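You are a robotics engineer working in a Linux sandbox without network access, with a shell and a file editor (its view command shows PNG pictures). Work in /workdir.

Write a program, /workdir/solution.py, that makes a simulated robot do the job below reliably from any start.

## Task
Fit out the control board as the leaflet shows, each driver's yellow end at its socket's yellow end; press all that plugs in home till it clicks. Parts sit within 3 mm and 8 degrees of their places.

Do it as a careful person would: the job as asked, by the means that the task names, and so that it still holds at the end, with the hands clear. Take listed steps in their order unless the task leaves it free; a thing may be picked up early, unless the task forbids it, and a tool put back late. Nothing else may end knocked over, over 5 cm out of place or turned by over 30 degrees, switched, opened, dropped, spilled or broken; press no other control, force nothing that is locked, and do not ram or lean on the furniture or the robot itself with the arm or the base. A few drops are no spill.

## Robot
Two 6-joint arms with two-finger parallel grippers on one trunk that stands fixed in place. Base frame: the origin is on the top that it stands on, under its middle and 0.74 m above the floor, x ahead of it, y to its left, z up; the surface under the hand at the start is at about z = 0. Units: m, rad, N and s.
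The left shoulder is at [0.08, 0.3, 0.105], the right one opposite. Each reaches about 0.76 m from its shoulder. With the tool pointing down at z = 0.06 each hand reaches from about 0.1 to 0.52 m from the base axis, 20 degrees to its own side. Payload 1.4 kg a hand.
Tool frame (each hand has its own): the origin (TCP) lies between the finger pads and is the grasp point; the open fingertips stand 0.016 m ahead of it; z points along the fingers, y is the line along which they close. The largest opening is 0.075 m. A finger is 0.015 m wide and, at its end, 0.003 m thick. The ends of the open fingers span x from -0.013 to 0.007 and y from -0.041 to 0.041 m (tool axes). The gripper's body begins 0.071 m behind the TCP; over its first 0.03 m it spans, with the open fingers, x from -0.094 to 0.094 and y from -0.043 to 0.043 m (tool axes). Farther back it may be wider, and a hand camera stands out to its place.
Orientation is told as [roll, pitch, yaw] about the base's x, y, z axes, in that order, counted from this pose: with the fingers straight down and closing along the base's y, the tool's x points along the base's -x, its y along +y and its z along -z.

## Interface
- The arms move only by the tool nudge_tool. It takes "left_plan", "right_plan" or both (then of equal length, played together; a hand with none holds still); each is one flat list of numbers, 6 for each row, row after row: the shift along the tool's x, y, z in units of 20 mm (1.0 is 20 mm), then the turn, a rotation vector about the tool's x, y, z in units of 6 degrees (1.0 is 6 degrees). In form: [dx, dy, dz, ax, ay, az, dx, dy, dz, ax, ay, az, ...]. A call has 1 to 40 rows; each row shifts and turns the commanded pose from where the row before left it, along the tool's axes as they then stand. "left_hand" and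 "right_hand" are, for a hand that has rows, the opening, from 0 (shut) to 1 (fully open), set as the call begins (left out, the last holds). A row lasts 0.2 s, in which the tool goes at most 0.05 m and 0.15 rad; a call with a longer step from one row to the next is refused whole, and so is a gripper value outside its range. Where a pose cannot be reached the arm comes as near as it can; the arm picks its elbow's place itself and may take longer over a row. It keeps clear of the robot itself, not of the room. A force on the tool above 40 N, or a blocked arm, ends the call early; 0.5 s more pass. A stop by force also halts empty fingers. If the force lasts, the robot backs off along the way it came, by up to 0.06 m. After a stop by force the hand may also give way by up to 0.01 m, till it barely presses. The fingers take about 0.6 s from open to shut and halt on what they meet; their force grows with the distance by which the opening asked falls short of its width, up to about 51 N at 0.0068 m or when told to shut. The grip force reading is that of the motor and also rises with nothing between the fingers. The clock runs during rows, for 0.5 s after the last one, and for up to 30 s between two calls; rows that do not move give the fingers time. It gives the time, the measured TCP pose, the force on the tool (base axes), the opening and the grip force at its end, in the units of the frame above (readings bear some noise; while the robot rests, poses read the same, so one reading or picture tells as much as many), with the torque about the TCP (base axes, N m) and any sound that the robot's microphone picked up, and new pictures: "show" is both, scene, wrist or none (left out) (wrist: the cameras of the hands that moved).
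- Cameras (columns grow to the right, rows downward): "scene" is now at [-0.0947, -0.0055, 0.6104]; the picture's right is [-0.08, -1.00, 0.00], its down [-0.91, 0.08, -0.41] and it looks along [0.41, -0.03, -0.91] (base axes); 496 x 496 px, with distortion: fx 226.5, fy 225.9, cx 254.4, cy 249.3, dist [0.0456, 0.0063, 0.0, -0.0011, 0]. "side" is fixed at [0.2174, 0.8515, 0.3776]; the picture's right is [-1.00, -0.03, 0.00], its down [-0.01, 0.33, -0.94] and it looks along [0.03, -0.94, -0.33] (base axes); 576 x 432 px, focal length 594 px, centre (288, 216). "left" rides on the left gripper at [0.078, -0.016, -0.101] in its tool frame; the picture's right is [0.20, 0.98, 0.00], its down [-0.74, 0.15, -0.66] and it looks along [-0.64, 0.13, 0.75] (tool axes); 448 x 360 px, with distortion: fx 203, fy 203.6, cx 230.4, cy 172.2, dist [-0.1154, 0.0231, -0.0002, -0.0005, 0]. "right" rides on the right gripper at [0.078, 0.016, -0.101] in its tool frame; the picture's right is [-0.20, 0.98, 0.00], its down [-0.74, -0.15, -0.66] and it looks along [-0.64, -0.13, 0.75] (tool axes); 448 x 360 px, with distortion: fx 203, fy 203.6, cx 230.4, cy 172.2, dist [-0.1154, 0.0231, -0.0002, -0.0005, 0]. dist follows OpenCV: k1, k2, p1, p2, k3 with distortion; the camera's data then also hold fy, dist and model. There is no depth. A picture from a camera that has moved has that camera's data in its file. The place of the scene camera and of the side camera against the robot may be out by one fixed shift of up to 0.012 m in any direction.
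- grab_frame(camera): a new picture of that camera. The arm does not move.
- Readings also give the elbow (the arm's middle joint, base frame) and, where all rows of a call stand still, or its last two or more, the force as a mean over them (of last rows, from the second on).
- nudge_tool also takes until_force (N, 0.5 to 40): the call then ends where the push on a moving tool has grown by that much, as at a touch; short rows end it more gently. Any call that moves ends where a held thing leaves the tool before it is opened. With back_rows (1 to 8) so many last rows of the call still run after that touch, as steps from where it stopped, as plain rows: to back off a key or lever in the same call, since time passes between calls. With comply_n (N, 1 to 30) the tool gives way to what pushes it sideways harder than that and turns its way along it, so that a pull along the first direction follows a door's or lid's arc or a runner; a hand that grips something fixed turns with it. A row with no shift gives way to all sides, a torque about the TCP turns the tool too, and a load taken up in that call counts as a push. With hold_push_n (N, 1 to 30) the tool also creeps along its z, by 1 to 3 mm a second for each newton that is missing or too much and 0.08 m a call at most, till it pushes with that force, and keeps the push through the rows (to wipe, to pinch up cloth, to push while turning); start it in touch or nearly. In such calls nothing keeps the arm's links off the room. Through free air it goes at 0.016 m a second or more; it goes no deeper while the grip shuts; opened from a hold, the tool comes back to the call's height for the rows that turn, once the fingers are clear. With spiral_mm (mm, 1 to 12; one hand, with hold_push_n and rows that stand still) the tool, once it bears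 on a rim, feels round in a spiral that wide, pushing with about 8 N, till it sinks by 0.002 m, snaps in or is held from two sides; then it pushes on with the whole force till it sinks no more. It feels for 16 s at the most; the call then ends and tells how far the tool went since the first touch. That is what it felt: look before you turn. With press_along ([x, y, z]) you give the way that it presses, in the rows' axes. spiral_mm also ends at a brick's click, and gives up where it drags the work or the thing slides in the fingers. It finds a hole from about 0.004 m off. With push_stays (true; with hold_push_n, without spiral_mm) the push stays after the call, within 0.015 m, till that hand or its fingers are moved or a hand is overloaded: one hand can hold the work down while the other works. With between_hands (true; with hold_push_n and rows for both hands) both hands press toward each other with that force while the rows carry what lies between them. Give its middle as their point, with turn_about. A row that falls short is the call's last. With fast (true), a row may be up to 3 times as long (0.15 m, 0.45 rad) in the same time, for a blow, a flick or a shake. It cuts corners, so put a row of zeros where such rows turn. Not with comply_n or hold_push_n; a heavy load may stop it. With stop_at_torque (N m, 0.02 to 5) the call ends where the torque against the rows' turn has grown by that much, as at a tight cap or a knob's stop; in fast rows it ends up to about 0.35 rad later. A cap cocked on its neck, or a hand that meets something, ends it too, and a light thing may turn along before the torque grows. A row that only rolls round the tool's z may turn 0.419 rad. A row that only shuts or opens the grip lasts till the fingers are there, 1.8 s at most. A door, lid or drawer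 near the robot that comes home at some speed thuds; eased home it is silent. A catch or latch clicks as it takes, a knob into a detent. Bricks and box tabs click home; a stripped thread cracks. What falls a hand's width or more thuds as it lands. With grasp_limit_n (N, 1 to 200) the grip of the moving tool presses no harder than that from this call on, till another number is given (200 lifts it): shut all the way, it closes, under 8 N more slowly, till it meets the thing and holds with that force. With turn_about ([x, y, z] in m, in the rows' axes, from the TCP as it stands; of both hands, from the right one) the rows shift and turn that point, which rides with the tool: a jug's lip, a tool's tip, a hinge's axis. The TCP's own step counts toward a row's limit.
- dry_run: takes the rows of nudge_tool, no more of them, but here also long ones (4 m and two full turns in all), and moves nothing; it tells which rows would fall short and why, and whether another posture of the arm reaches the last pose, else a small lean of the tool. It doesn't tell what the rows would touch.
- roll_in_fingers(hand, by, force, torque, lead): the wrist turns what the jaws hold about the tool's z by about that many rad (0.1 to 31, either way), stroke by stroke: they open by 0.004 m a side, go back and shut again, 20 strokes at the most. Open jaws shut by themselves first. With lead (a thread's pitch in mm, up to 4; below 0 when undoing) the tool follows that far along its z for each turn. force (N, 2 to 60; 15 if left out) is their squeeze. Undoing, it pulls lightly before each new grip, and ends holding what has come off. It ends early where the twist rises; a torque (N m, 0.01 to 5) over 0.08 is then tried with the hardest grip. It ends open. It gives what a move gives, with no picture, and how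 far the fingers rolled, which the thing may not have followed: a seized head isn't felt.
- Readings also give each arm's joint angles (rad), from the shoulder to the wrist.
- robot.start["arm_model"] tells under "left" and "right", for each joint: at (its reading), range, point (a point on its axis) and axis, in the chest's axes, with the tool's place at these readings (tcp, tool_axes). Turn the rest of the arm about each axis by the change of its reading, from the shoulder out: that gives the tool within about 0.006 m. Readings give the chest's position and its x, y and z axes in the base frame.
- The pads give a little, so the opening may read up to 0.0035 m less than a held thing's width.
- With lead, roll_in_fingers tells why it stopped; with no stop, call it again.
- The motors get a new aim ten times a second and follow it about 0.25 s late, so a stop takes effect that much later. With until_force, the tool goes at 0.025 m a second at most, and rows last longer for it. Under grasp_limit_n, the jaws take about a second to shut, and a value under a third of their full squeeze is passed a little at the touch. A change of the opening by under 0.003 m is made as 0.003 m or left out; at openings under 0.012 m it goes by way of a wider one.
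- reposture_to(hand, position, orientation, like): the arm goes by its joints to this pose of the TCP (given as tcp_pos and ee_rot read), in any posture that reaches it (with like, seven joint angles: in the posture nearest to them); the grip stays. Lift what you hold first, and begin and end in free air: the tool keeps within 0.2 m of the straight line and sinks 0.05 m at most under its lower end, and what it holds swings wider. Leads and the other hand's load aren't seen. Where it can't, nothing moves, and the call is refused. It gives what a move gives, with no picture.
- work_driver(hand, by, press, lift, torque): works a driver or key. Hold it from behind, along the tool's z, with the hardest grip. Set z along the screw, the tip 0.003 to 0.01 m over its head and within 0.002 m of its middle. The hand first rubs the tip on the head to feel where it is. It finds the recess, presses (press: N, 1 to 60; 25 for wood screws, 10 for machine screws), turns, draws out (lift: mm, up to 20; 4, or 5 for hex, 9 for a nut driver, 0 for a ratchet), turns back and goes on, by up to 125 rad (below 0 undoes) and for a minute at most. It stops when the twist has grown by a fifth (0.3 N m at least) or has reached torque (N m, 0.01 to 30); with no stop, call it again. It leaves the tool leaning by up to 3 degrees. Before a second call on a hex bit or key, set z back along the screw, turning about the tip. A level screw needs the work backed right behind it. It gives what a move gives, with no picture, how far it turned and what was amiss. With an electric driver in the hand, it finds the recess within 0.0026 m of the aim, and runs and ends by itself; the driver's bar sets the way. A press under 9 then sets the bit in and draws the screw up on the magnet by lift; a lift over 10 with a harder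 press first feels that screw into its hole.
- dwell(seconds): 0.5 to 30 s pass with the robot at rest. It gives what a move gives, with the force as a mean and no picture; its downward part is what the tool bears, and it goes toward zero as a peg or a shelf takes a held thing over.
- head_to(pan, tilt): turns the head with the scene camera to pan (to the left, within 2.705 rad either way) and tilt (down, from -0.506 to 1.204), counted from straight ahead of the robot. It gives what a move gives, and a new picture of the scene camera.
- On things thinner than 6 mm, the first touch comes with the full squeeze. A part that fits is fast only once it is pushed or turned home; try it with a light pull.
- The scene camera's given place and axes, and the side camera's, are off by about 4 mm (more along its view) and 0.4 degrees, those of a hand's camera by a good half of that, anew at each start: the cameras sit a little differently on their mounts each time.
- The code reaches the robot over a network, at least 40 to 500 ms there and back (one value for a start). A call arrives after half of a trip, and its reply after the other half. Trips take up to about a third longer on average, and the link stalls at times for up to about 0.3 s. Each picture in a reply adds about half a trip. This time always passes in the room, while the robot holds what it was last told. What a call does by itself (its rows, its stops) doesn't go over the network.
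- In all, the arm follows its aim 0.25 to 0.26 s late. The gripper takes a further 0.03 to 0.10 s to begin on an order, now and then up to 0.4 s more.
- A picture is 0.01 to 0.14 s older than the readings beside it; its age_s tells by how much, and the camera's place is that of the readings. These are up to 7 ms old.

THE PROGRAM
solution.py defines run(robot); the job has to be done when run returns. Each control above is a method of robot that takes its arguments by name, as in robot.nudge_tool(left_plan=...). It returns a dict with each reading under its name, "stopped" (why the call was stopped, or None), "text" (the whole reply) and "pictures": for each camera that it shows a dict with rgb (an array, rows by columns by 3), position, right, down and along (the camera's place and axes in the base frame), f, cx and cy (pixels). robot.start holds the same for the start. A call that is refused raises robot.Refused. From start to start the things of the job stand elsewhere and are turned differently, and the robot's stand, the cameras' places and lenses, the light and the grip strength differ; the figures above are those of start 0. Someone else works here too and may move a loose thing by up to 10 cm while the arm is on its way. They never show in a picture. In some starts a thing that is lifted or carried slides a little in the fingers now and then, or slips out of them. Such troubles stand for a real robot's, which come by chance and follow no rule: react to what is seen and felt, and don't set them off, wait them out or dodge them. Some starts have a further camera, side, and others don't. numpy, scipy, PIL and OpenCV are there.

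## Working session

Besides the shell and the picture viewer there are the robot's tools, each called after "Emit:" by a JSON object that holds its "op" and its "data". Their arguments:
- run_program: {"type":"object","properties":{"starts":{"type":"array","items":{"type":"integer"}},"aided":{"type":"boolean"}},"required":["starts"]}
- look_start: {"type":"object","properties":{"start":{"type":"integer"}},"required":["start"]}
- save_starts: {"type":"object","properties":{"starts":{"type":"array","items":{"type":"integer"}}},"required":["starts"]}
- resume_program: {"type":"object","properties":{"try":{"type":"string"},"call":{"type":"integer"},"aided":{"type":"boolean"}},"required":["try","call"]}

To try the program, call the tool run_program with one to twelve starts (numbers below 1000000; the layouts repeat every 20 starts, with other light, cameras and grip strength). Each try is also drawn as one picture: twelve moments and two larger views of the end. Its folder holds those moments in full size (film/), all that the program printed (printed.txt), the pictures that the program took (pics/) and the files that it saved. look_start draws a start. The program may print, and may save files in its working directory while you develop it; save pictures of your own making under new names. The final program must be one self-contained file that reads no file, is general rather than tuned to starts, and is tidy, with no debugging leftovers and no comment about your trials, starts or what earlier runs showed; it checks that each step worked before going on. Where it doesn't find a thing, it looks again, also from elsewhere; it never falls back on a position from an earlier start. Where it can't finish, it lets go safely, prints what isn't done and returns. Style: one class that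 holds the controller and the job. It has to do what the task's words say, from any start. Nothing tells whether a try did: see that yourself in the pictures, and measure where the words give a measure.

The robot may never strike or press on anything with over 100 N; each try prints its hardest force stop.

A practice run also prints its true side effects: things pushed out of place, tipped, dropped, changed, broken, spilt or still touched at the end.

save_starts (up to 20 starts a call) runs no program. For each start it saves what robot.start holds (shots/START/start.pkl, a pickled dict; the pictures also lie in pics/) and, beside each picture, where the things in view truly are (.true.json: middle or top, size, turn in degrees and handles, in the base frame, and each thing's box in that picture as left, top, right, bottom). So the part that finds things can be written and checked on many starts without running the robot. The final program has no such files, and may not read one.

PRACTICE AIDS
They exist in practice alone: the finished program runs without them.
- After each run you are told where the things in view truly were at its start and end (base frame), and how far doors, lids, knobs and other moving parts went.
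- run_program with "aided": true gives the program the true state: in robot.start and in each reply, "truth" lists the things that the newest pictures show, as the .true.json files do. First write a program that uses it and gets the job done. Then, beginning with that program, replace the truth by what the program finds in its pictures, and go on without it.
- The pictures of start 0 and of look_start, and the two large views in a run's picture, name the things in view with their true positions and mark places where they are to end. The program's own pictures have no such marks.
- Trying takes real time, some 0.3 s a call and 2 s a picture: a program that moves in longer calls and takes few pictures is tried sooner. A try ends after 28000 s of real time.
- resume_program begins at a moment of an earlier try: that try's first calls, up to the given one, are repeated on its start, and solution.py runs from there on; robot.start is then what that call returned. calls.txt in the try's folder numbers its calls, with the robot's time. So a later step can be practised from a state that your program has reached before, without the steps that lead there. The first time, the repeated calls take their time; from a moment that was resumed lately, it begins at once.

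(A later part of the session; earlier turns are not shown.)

View /workdir/v/all.png

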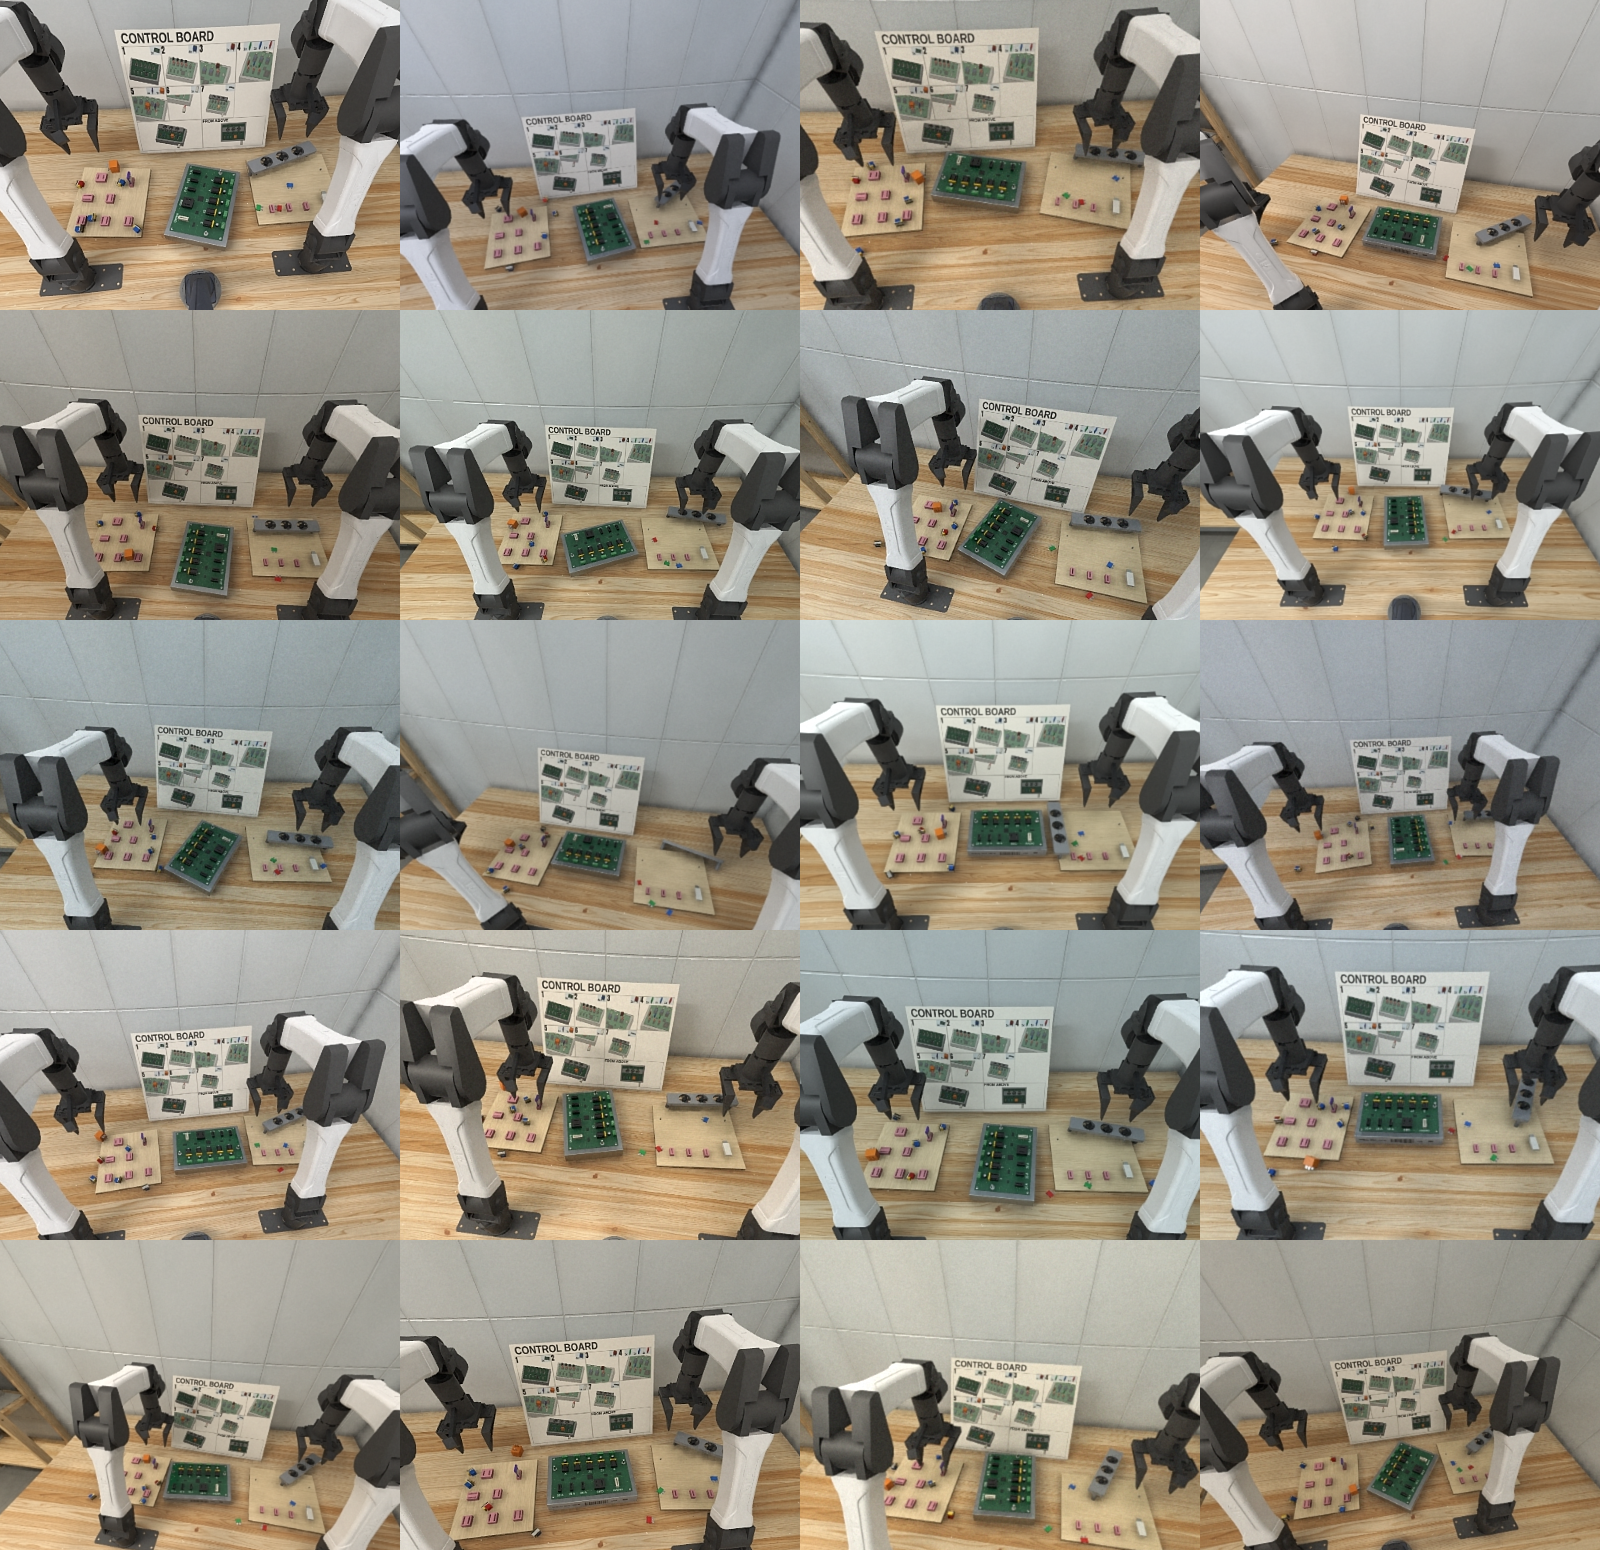

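View /workdir/v/s0.png

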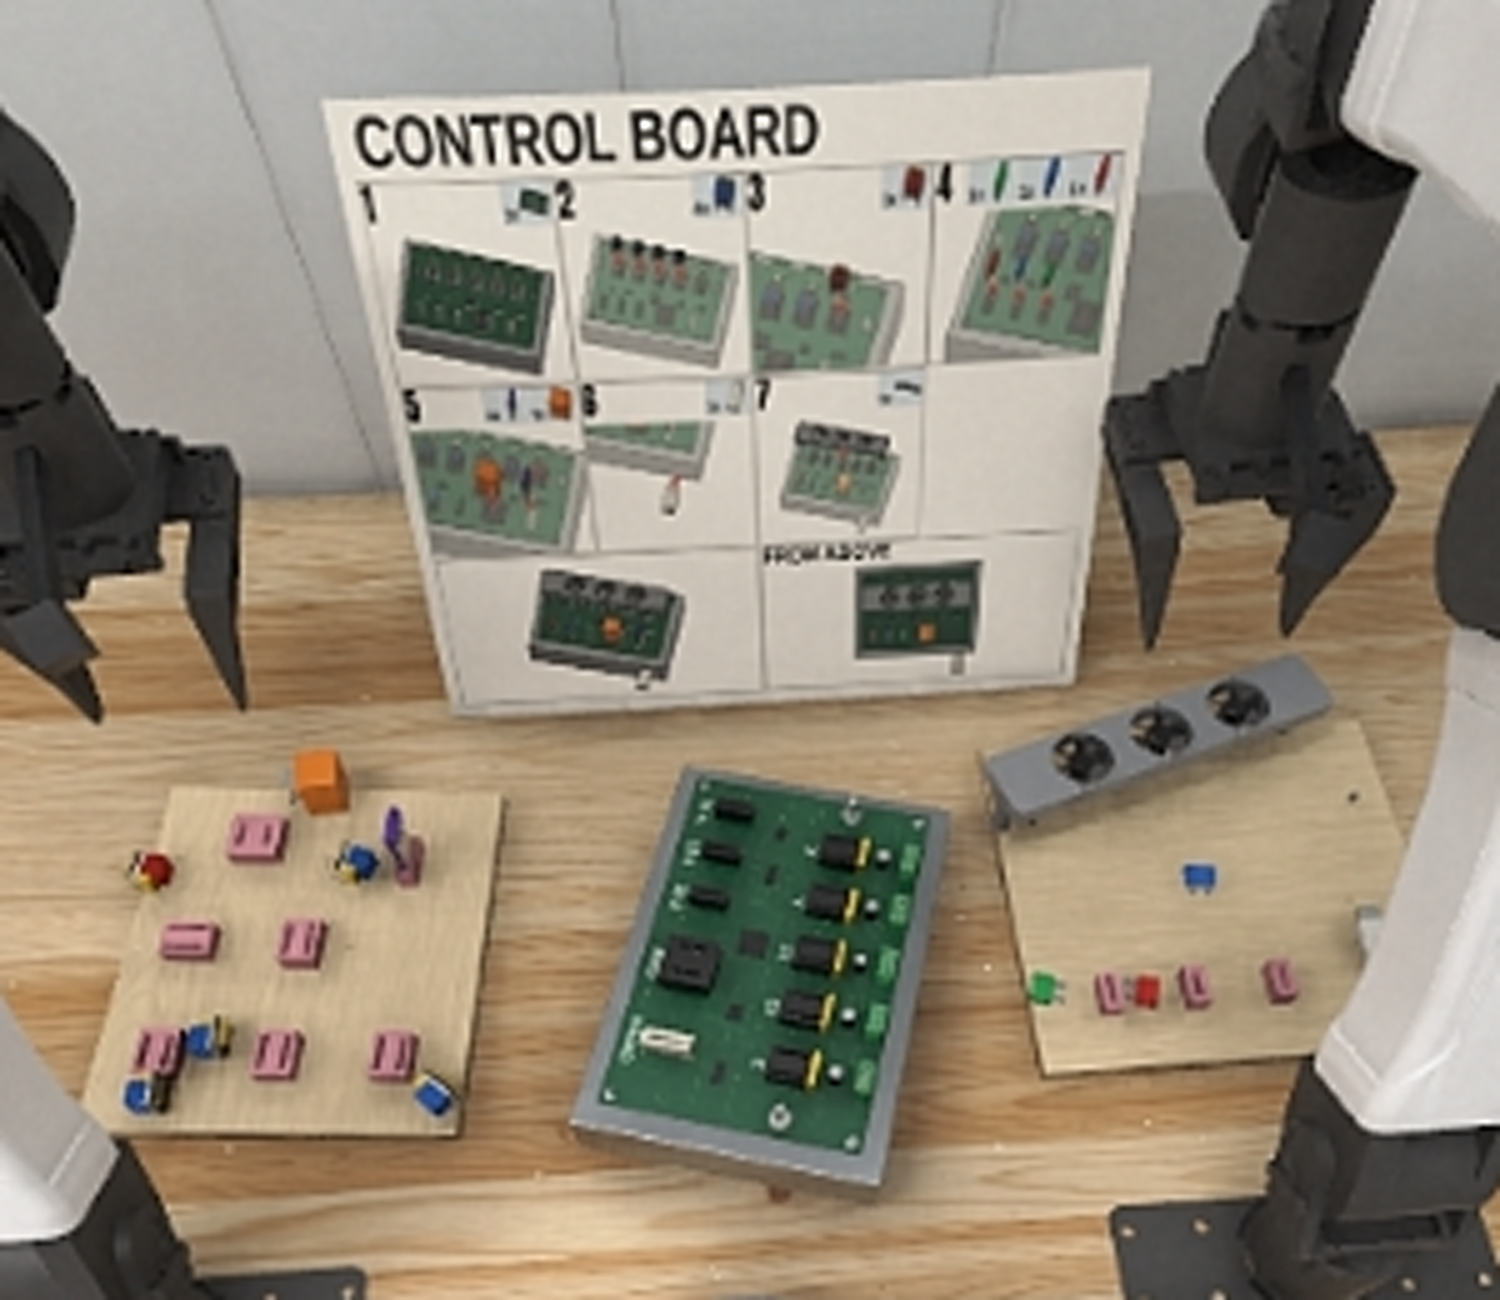

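View /workdir/v/s0side.png

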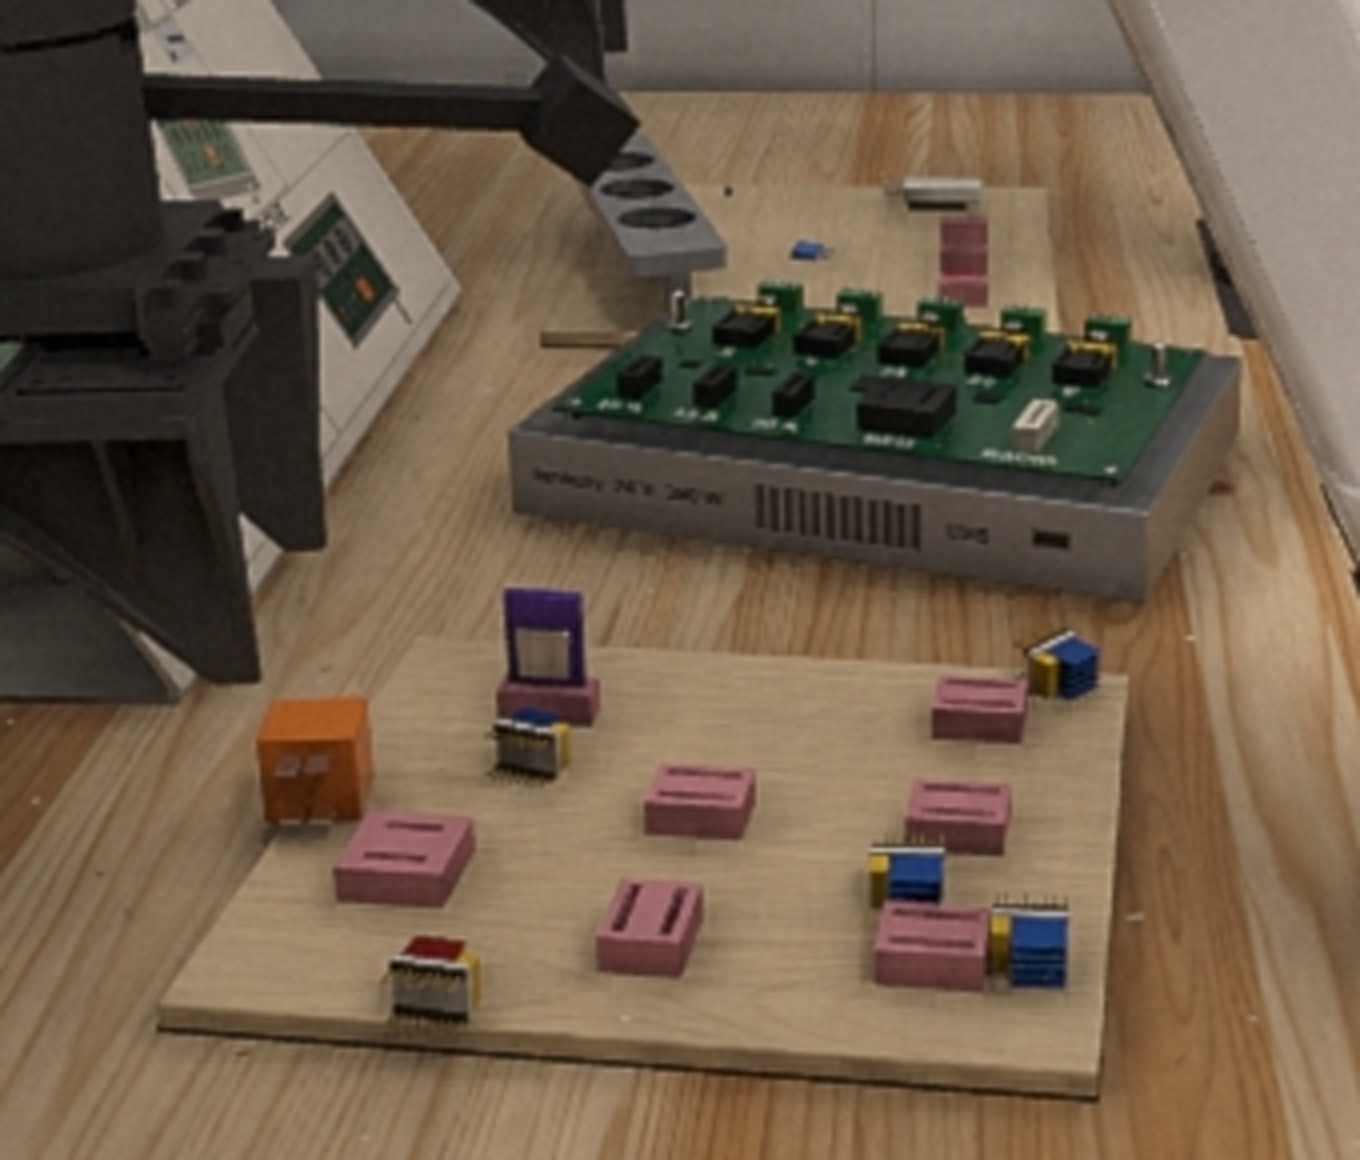

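```bash
cd /workdir; python3 -c "
import json,glob
for i in range(20):
    seen={}
    for f in sorted(glob.glob(f'shots/{i}/pics/*.true.json')):
        for t in json.load(open(f))['things']:
            seen[(t['name'],tuple(t['centre']))]=t
    print('== ',i)
    out=[]
    for (n,c),t in sorted(seen.items()):
        n={'axis driver module':'ax','extruder driver module':'ex','blade fuse':'fu','bed relay':'relay','control board':'CB','fan bridge':'fan','leaflet':'leaf','memory stick':'usb','parts board':'pb','radio card':'radio'}.get(n,n)
        out.append('%s(%d,%d,%d y%d t%d)'%(n,c[0]*1e3,c[1]*1e3,c[2]*1e3,t['yaw'],t['tilt']))
    print(' '.join(out))
"
```

```text
==  0
ax(188,164,17 y136 t93) ax(199,319,17 y88 t93) ax(232,290,17 y90 t93) ax(347,221,17 y-110 t93) relay(405,246,23 y2 t90) fu(222,-245,11 y73 t87) fu(228,-191,11 y-109 t87) fu(296,-297,11 y169 t87) CB(248,-30,30 y163 t0) ex(350,343,17 y-101 t93) fan(382,-280,29 y-72 t0) leaf(565,-43,133 y-91 t0) usb(237,-385,20 y-90 t90) pb(293,248,10 y-95 t0) pb(295,-305,10 y-90 t0) radio(348,187,33 y-95 t0)
==  1
ax(248,265,11 y-176 t180) ax(362,160,17 y169 t93) ax(468,123,8 y-74 t93) ax(519,347,11 y53 t180) relay(482,250,23 y22 t90) fu(290,-202,11 y-179 t87) fu(356,-421,11 y-20 t87) fu(374,-261,11 y-104 t87) CB(366,-50,30 y10 t0) ex(552,167,12 y4 t125) fan(517,-367,25 y-51 t3) leaf(668,-16,133 y-86 t0) usb(337,-382,20 y-89 t90) pb(387,253,10 y-84 t0) pb(394,-302,10 y-89 t0) radio(452,204,33 y-84 t0)
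==  2
ax(185,349,8 y-51 t93) ax(263,254,17 y11 t93) ax(336,238,17 y22 t93) ax(471,364,17 y-63 t93) relay(416,213,23 y-57 t90) fu(302,-259,11 y-87 t87) fu(330,-219,11 y-52 t87) fu(383,-379,11 y-47 t87) CB(391,31,30 y77 t0) ex(420,397,17 y173 t93) fan(452,-371,25 y-102 t3) leaf(630,60,133 y-89 t0) usb(279,-346,20 y-106 t90) pb(357,-286,10 y-106 t0) pb(360,305,10 y-88 t0) radio(422,253,33 y-88 t0)
==  3
ax(268,553,8 y19 t93) ax(342,435,17 y60 t93) ax(381,357,17 y67 t93) ax(450,487,17 y-142 t93) relay(507,403,23 y2 t90) fu(319,-98,11 y139 t87) fu(346,-21,6 y90 t61) fu(356,-182,11 y7 t87) CB(415,135,30 y-90 t0) ex(262,403,11 y179 t180) fan(494,-202,25 y-50 t3) usb(337,-235,20 y-90 t90) pb(393,404,10 y-94 t0) pb(395,-155,10 y-90 t0) radio(449,345,33 y-94 t0)
==  4
ax(356,408,17 y-79 t93) ax(409,281,17 y-121 t93) relay(229,269,23 y112 t90) fu(176,-218,7 y171 t118) fu(275,-219,11 y176 t87) fu(427,-168,7 y0 t50) CB(236,16,30 y-7 t0) ex(348,200,16 y-76 t90) fan(357,-262,29 y-89 t0) leaf(574,45,133 y-90 t0) usb(246,-343,20 y-89 t90) pb(298,304,10 y-88 t0) pb(302,-263,10 y-89 t0) radio(360,251,33 y-88 t0)
==  5
ax(215,326,10 y158 t92) ax(233,430,11 y97 t180) ax(309,294,17 y-164 t93) ax(459,275,17 y-97 t93) relay(392,387,23 y144 t90) fu(236,-248,11 y11 t87) fu(244,-208,11 y-20 t87) fu(342,-174,11 y105 t87) CB(302,39,30 y109 t0) ex(242,231,17 y-60 t93) fan(453,-350,20 y78 t0) leaf(623,45,133 y-92 t0) usb(286,-343,20 y-88 t90) pb(341,-261,10 y-88 t0) pb(345,305,10 y-90 t0) radio(405,250,33 y-90 t0)
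==  6
ax(182,490,11 y18 t180) ax(183,340,17 y-48 t93) ax(303,276,17 y160 t93) ax(399,312,17 y-75 t93) relay(364,362,23 y7 t90) fu(161,-181,2 y-129 t87) fu(269,-238,11 y-115 t87) fu(298,-58,2 y41 t87) CB(298,109,30 y-18 t0) ex(267,301,17 y-85 t93) fan(411,-214,25 y-84 t3) leaf(568,52,133 y-92 t0) usb(237,-285,20 y-90 t90) pb(295,-205,10 y-90 t0) pb(295,355,10 y-90 t0) radio(355,300,33 y-90 t0)
==  7
ax(235,266,8 y-172 t93) ax(382,373,11 y132 t81) ax(404,178,17 y146 t93) ax(405,227,17 y28 t93) relay(532,251,18 y13 t90) fu(281,-165,2 y-47 t87) fu(307,-201,11 y-121 t87) fu(413,-363,11 y33 t87) CB(359,-1,30 y-177 t0) ex(282,155,17 y37 t93) fan(503,-270,25 y75 t3) leaf(675,16,133 y-91 t0) usb(345,-384,20 y-89 t90) pb(395,253,10 y-92 t0) pb(402,-302,10 y-89 t0) radio(453,196,33 y-92 t0)
==  8
ax(241,411,8 y-23 t93) ax(280,190,12 y-84 t122) ax(352,229,17 y126 t93) ax(415,236,17 y-166 t93) relay(337,399,23 y88 t90) fu(291,-202,11 y124 t87) fu(330,-358,11 y34 t87) fu(342,-200,11 y-38 t87) CB(345,36,30 y-25 t0) ex(429,383,17 y157 t93) fan(416,-289,25 y87 t3) leaf(664,40,133 y-94 t0) usb(331,-325,20 y-87 t90) pb(385,-242,10 y-87 t0) pb(395,305,10 y-90 t0) radio(455,250,33 y-90 t0)
==  9
ax(187,406,8 y-120 t93) ax(243,496,17 y-86 t93) ax(370,435,17 y48 t93) ax(488,397,11 y-2 t180) relay(377,484,23 y13 t90) fu(216,-135,2 y62 t87) fu(228,-80,11 y152 t87) fu(298,-32,11 y102 t87) CB(385,160,30 y89 t0) ex(449,361,17 y18 t93) fan(456,-211,19 y72 t46) usb(293,-225,20 y-88 t90) pb(345,411,10 y-91 t0) pb(348,-143,10 y-88 t0) radio(404,355,33 y-91 t0)
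==  10
ax(215,338,13 y120 t168) ax(237,159,17 y-177 t93) ax(357,352,17 y-58 t93) ax(483,186,10 y-23 t93) relay(359,203,23 y-75 t90) fu(267,-252,11 y-54 t87) fu(319,-242,11 y-149 t87) fu(359,-269,11 y-172 t87) CB(365,-15,30 y-90 t0) ex(373,272,17 y-22 t93) fan(371,-183,25 y179 t3) leaf(620,-9,133 y-89 t0) usb(287,-385,20 y-90 t90) pb(345,-305,10 y-90 t0) pb(345,255,10 y-90 t0) radio(405,200,33 y-90 t0)
==  11
ax(283,353,8 y-10 t93) ax(480,82,10 y-71 t93) ax(493,180,17 y-35 t93) ax(538,148,11 y19 t138) relay(437,298,23 y102 t90) fu(270,-210,2 y113 t87) fu(289,-271,9 y176 t108) fu(471,-275,11 y73 t87) CB(386,-77,30 y-179 t0) ex(323,163,17 y39 t93) fan(481,-446,25 y89 t3) leaf(667,-74,133 y-90 t0) usb(340,-468,20 y-95 t90) pb(392,196,10 y-84 t0) pb(404,-393,10 y-95 t0) radio(457,147,33 y-84 t0)
==  12
ax(218,144,11 y-161 t180) ax(256,229,17 y78 t93) ax(273,318,8 y-40 t93) ax(385,208,17 y138 t93) relay(446,306,23 y65 t90) fu(223,-323,2 y-155 t87) fu(319,-373,11 y-123 t87) fu(335,-267,11 y-178 t87) CB(338,-81,30 y89 t0) ex(345,299,17 y133 t93) fan(428,-411,29 y110 t0) leaf(619,-73,133 y-90 t0) usb(298,-441,20 y-96 t90) pb(346,203,10 y-87 t0) pb(364,-367,10 y-96 t0) radio(408,151,33 y-87 t0)
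==  13
ax(255,361,11 y-162 t180) ax(377,321,17 y10 t93) ax(423,382,17 y-61 t93) ax(471,344,17 y37 t93) relay(526,437,20 y0 t103) fu(313,-53,2 y155 t87) fu(330,-104,11 y-55 t87) fu(461,-248,11 y65 t87) CB(397,116,30 y-166 t0) ex(381,476,11 y59 t180) fan(515,-230,29 y-85 t0) leaf(676,102,133 y-89 t0) usb(349,-297,20 y-86 t90) pb(395,355,10 y-90 t0) pb(401,-213,10 y-86 t0) radio(455,300,33 y-90 t0)
==  14
ax(215,404,12 y178 t118) ax(373,284,17 y-171 t93) ax(437,215,17 y-93 t93) ax(484,373,11 y6 t138) relay(327,396,23 y79 t90) fu(217,-117,2 y-50 t87) fu(242,-222,11 y-32 t87) fu(254,-405,2 y-142 t87) CB(310,7,30 y-5 t0) ex(256,276,17 y-101 t93) fan(419,-296,25 y-101 t3) leaf(619,87,133 y-88 t0) usb(287,-335,20 y-90 t90) pb(341,304,10 y-92 t0) pb(345,-255,10 y-90 t0) radio(399,247,33 y-92 t0)
==  15
ax(222,375,8 y-94 t93) ax(390,212,17 y132 t93) ax(453,285,17 y-108 t93) ax(460,208,17 y-170 t93) relay(251,269,16 y158 t60) fu(285,-231,11 y-126 t87) fu(382,-119,2 y150 t87) fu(401,-167,11 y158 t87) CB(415,35,30 y-90 t0) ex(393,398,17 y5 t93) fan(498,-344,25 y-20 t3) leaf(664,10,133 y-89 t0) usb(336,-342,20 y-88 t90) pb(392,-260,10 y-88 t0) pb(392,299,10 y-92 t0) radio(449,242,33 y-92 t0)
==  16
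ax(179,487,8 y66 t93) ax(186,295,17 y-104 t93) ax(244,305,17 y117 t93) ax(346,496,8 y56 t93) relay(379,352,23 y87 t90) fu(166,-150,2 y77 t87) fu(170,-64,2 y-170 t87) fu(268,-254,11 y148 t87) CB(302,103,30 y-84 t0) ex(273,261,17 y60 t93) fan(422,-296,25 y-44 t3) leaf(571,56,133 y-93 t0) usb(239,-304,20 y-91 t90) pb(295,355,10 y-90 t0) pb(298,-225,10 y-91 t0) radio(355,300,33 y-90 t0)
==  17
ax(143,327,8 y64 t93) ax(167,140,11 y-136 t180) ax(339,339,17 y138 t93) ax(381,341,17 y-149 t93) relay(453,216,17 y-15 t180) fu(170,-166,2 y-103 t87) fu(250,-216,11 y-138 t87) fu(271,-383,11 y170 t87) CB(315,-15,30 y-90 t0) ex(256,277,17 y-133 t93) fan(371,-397,25 y-121 t3) leaf(577,-34,133 y-89 t0) usb(233,-413,20 y-96 t90) pb(295,255,10 y-90 t0) pb(300,-340,10 y-96 t0) radio(355,200,33 y-90 t0)
==  18
ax(246,448,8 y-37 t93) ax(398,318,17 y42 t93) ax(460,474,11 y86 t180) ax(521,341,13 y0 t52) relay(377,450,23 y77 t90) fu(283,-138,11 y7 t87) fu(305,-44,2 y47 t87) fu(460,-115,11 y-27 t87) CB(427,86,30 y-176 t0) ex(304,229,10 y-95 t93) fan(515,-214,25 y-24 t3) leaf(681,109,133 y-90 t0) usb(337,-285,20 y-90 t90) pb(395,-205,10 y-90 t0) pb(395,355,10 y-90 t0) radio(455,300,33 y-90 t0)
==  19
ax(183,334,10 y98 t93) ax(184,158,17 y175 t93) ax(247,322,12 y90 t71) ax(386,303,17 y149 t93) relay(244,111,23 y-87 t90) fu(266,-280,11 y120 t87) fu(275,-328,11 y21 t87) fu(302,-271,11 y-86 t87) CB(281,-71,30 y-36 t0) ex(398,193,17 y177 t93) fan(392,-430,25 y-57 t3) leaf(573,-80,133 y-89 t0) usb(237,-435,20 y-90 t90) pb(295,-355,10 y-90 t0) pb(295,205,10 y-90 t0) radio(355,150,33 y-90 t0)
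```

```bash
mkdir -p /workdir/dev; cd /workdir; cat > dev/base.py <<'EOF'
import numpy as np, time, pickle, os
from scipy.spatial.transform import Rotation as Rot
R0=np.diag([-1.,1,-1])
def rv(v): return Rot.from_rotvec(v).as_matrix()
def lg(R): return Rot.from_matrix(R).as_rotvec()
def T(R=None,p=None):
    M=np.eye(4)
    if R is not None: M[:3,:3]=R
    if p is not None: M[:3,3]=p
    return M
def inv(M): return T(M[:3,:3].T,-M[:3,:3].T@M[:3,3])
def pose_of(r,h): return T(Rot.from_euler('xyz',r[h+'_ee_rot']).as_matrix()@R0,r[h+'_tcp_pos'])
def rows(A,B,step=0.03,astep=0.12,n=None):
    d=B[:3,3]-A[:3,3]; w=lg(A[:3,:3].T@B[:3,:3])
    n=n or max(1,int(np.ceil(max(np.linalg.norm(d)/step,np.linalg.norm(w)/astep))))
    out=[]
    for i in range(n):
        R=A[:3,:3]@rv(w*i/n)
        out+=list(R.T@d/n/0.02)+list(w/n/np.radians(6))
    return [float(x) for x in out]
EOF
cat dev/base.py > solution.py; cat >> solution.py <<'EOF'
def run(robot):
    print(os.getcwd(), os.cpu_count(), os.path.exists('/workdir/dev/base.py'))
    r=robot.start
    print(r.keys()); print(r['truth'][:2])
    t=time.time()
    def show(r,h='left'):
        nonlocal t
        print('%.1f'%(time.time()-t), r['time_s'], r[h+'_tcp_pos'], r[h+'_ee_rot'], r[h+'_contact_force'], r[h+'_joint angles'], r['stopped']); t=time.time()
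    for k in range(3):
        r=robot.nudge_tool(left_plan=[0]*6); show(r)
    print(r['text'])
    for k in range(3):
        r=robot.nudge_tool(left_plan=[0,0,-1,0,0,0]); show(r)
    for k in range(8):
        r=robot.nudge_tool(left_plan=[0.025,0,0,0,0,0]); show(r)
    for k in range(8):
        r=robot.nudge_tool(left_plan=[-0.025,0,0,0,0,0]); show(r)
    for k in range(8):
        r=robot.nudge_tool(left_plan=[0,0.025,0,0,0,0]); show(r)
    for k in range(8):
        r=robot.nudge_tool(left_plan=[0,-0.025,0,0,0,0]); show(r)
    print(robot.dry_run(left_plan=[0,0,-20,0,0,0]))
    r=robot.nudge_tool(left_plan=[0]*6*40); show(r)
    r=robot.grab_frame(camera='left'); print(time.time()-t); t=time.time(); print(r.keys()); print(r['text'])
    A=pose_of(r,'left') if 'left_tcp_pos' in r else None
    r=robot.nudge_tool(left_plan=[0]*6); A=pose_of(r,'left')
    for p,e in [([0.33,0.0,0.2],[0,0,0]),([0.3,-0.02,0.13],[0,0,0]),([0.3,-0.02,0.13],[0,-0.5,0]),([0.44,0.08,0.16],[0,-0.4,0]),([0.44,-0.03,0.16],[0,-0.4,0]),([0.44,-0.14,0.16],[0,-0.4,0])]:
        B=T(Rot.from_euler('xyz',e).as_matrix()@R0,p)
        if p[1]<-0.1: break
        r=robot.nudge_tool(left_plan=rows(A,B),show='wrist'); show(r); A=B
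    print(r['text'])
    print(r['pictures']['left']['position'])
    r=robot.nudge_tool(left_plan=[0]*6,left_hand=0,show='both'); show(r)
    r=robot.grab_frame(camera='side'); 
    r=robot.grab_frame(camera='left'); 
EOF
```

```text
(no output)
```

Emit:
{"op": "run_program", "data": {"starts": [0], "aided": true}}

```text
start 0: the program ran to its end; ended at 51 s after 50 calls; force stops 0; side effects: none; picture: runs/003_start0/film.png
truly, at the start (base frame, m): control board middle [0.248, -0.03, 0.03], turned 163.0 degrees; fan bridge middle [0.382, -0.28, 0.029], turned -72.0 degrees; axis driver module middle [0.199, 0.319, 0.017], turned 88.0 degrees; axis driver module middle [0.347, 0.221, 0.017], turned -110.0 degrees; axis driver module middle [0.188, 0.164, 0.017], turned 136.0 degrees; axis driver module middle [0.232, 0.29, 0.017], turned 90.0 degrees; extruder driver module middle [0.35, 0.343, 0.017], turned -101.0 degrees; blade fuse middle [0.222, -0.245, 0.011], turned 73.0 degrees; blade fuse middle [0.296, -0.297, 0.011], turned 169.0 degrees; blade fuse middle [0.228, -0.191, 0.011], turned -109.0 degrees; bed relay middle [0.405, 0.246, 0.023], turned 2.0 degrees; radio card middle [0.348, 0.187, 0.033], turned -95.0 degrees; memory stick middle [0.237, -0.385, 0.02], turned -90.0 degrees; parts board middle [0.295, -0.305, 0.01], turned -90.0 degrees; parts board middle [0.293, 0.248, 0.01], turned -95.0 degrees; leaflet middle [0.565, -0.043, 0.133], turned -91.0 degrees
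truly, at the end (base frame, m): control board middle [0.248, -0.03, 0.03], turned 163.0 degrees; fan bridge middle [0.382, -0.28, 0.029], turned -72.0 degrees; axis driver module middle [0.199, 0.319, 0.017], turned 88.0 degrees; axis driver module middle [0.347, 0.221, 0.017], turned -110.0 degrees; axis driver module middle [0.188, 0.164, 0.017], turned 136.0 degrees; axis driver module middle [0.232, 0.29, 0.017], turned 90.0 degrees; extruder driver module middle [0.35, 0.343, 0.017], turned -101.0 degrees; blade fuse middle [0.222, -0.245, 0.011], turned 73.0 degrees; blade fuse middle [0.296, -0.297, 0.011], turned 169.0 degrees; blade fuse middle [0.228, -0.191, 0.011], turned -109.0 degrees; bed relay middle [0.405, 0.246, 0.023], turned 2.0 degrees; radio card middle [0.348, 0.187, 0.033], turned -95.0 degrees; memory stick middle [0.237, -0.385, 0.02], turned -90.0 degrees; parts board middle [0.295, -0.305, 0.01], turned -90.0 degrees; parts board middle [0.293, 0.248, 0.01], turned -95.0 degrees; leaflet middle [0.565, -0.043, 0.133], turned -91.0 degrees
 0.033], 'size': [0.006, 0.025, 0.038], 'yaw': -95.0, 'tilt': 0, 'foot_top_z': [0.014, 0.052]}, {'name': 'memory stick', 'centre': [0.237, -0.385, 0.02], 'size': [0.018, 0.009, 0.052], 'yaw': -90.0, 'tilt': 90, 'foot_top_z': [0.015, 0.024]}, {'name': 'parts board', 'centre': [0.295, -0.305, 0.01], 'size': [0.25, 0.24, 0.02], 'yaw': -90.0, 'tilt': 0, 'foot_top_z': [0.0, 0.02]}, {'name': 'parts board', 'centre': [0.293, 0.248, 0.01], 'size': [0.21, 0.24, 0.02], 'yaw': -95.0, 'tilt': 0, 'foot_top_z': [0.0, 0.02]}, {'name': 'leaflet', 'centre': [0.565, -0.043, 0.133], 'size': [0.42, 0.193, 0.265], 'yaw': -91.0, 'tilt': 0, 'foot_top_z': [0.0, 0.265]}], 'pictures': {}}
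5.7 40.6 [0.3962, 0.2965, 0.1466] [-0.007, 0.016, -0.003] [0.4, 0.1, 0.5] [0.007, 0.454, 0.0, 1.182, 1.522, 1.564, 0.003] None
1.0721042156219482
dict_keys(['stopped', 'text', 'taken', 'truth', 'pictures'])
taken
2.7 42.8 [0.3793, 0.2237, 0.1559] [-0.01, 0.009, -0.007] [-3.1, 1.1, -1.5] [0.202, 0.412, 0.0, 1.206, 1.532, 1.559, 0.195] None
1.9 44.1 [0.3493, 0.2045, 0.0846] [-0.01, 0.009, -0.003] [3.5, -0.4, 0.4] [0.274, 0.3, 0.0, 1.642, 1.206, 1.559, 0.269] None
2.1 45.8 [0.3489, 0.2032, 0.088] [-0.011, -0.494, 0.004] [1.9, -1.1, 0.9] [0.365, -0.133, 0.0, 2.126, 0.681, 1.731, 0.328] None
2.1 47.7 [0.4903, 0.3036, 0.118] [-0.002, -0.401, 0.005] [-3.5, -0.4, -1.1] [-0.009, 0.408, 0.0, 1.367, 0.965, 1.567, -0.003] None
2.3 49.2 [0.489, 0.1938, 0.1186] [-0.014, -0.403, 0.003] [-2.6, 0.9, -1.3] [0.251, 0.461, 0.0, 1.288, 0.998, 1.656, 0.234] None
time_s: 49.2
left_tcp_pos: [0.489, 0.1938, 0.1186]
left_ee_rot: [-0.014, -0.403, 0.003]
left_contact_force: [-2.6, 0.9, -1.3]
left_wrist_torque: [0.0, -0.05, -0.02]
left_gripper_width: 0.075
left_gripper_force: 0.0
left_joint angles: [0.251, 0.461, 0.0, 1.288, 0.998, 1.656, 0.234]
left_elbow: [0.1929, 0.266, 0.342]
right_tcp_pos: [0.3988, -0.2963, 0.1188]
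right_ee_rot: [0.005, 0.03, -0.002]
right_contact_force: [0.7, 0.4, 0.4]
right_wrist_torque: [0.01, 0.01, 0.02]
right_gripper_width: 0.075
right_gripper_force: 0.1
right_joint angles: [0.007, 0.464, 0.0, 1.281, 1.426, 1.566, 0.007]
right_elbow: [0.1981, -0.2991, 0.341]
left joints allow a turn about the tool's z of: [2.269, -1.745]
chest position: [0.0, 0.0003, 0.1051]
chest axes: [[1.0, 0.0, 0.0], [0.0, 1.0, 0.0], [0.0, 0.0, 1.0]]
head pan, tilt: [-0.084, 1.143]
[0.378  0.1791 0.1811]
1.8 50.5 [0.4892, 0.1941, 0.1179] [-0.009, -0.402, 0.005] [0.1, -1.3, 0.6] [0.253, 0.464, 0.0, 1.286, 1.0, 1.662, 0.239] None
```

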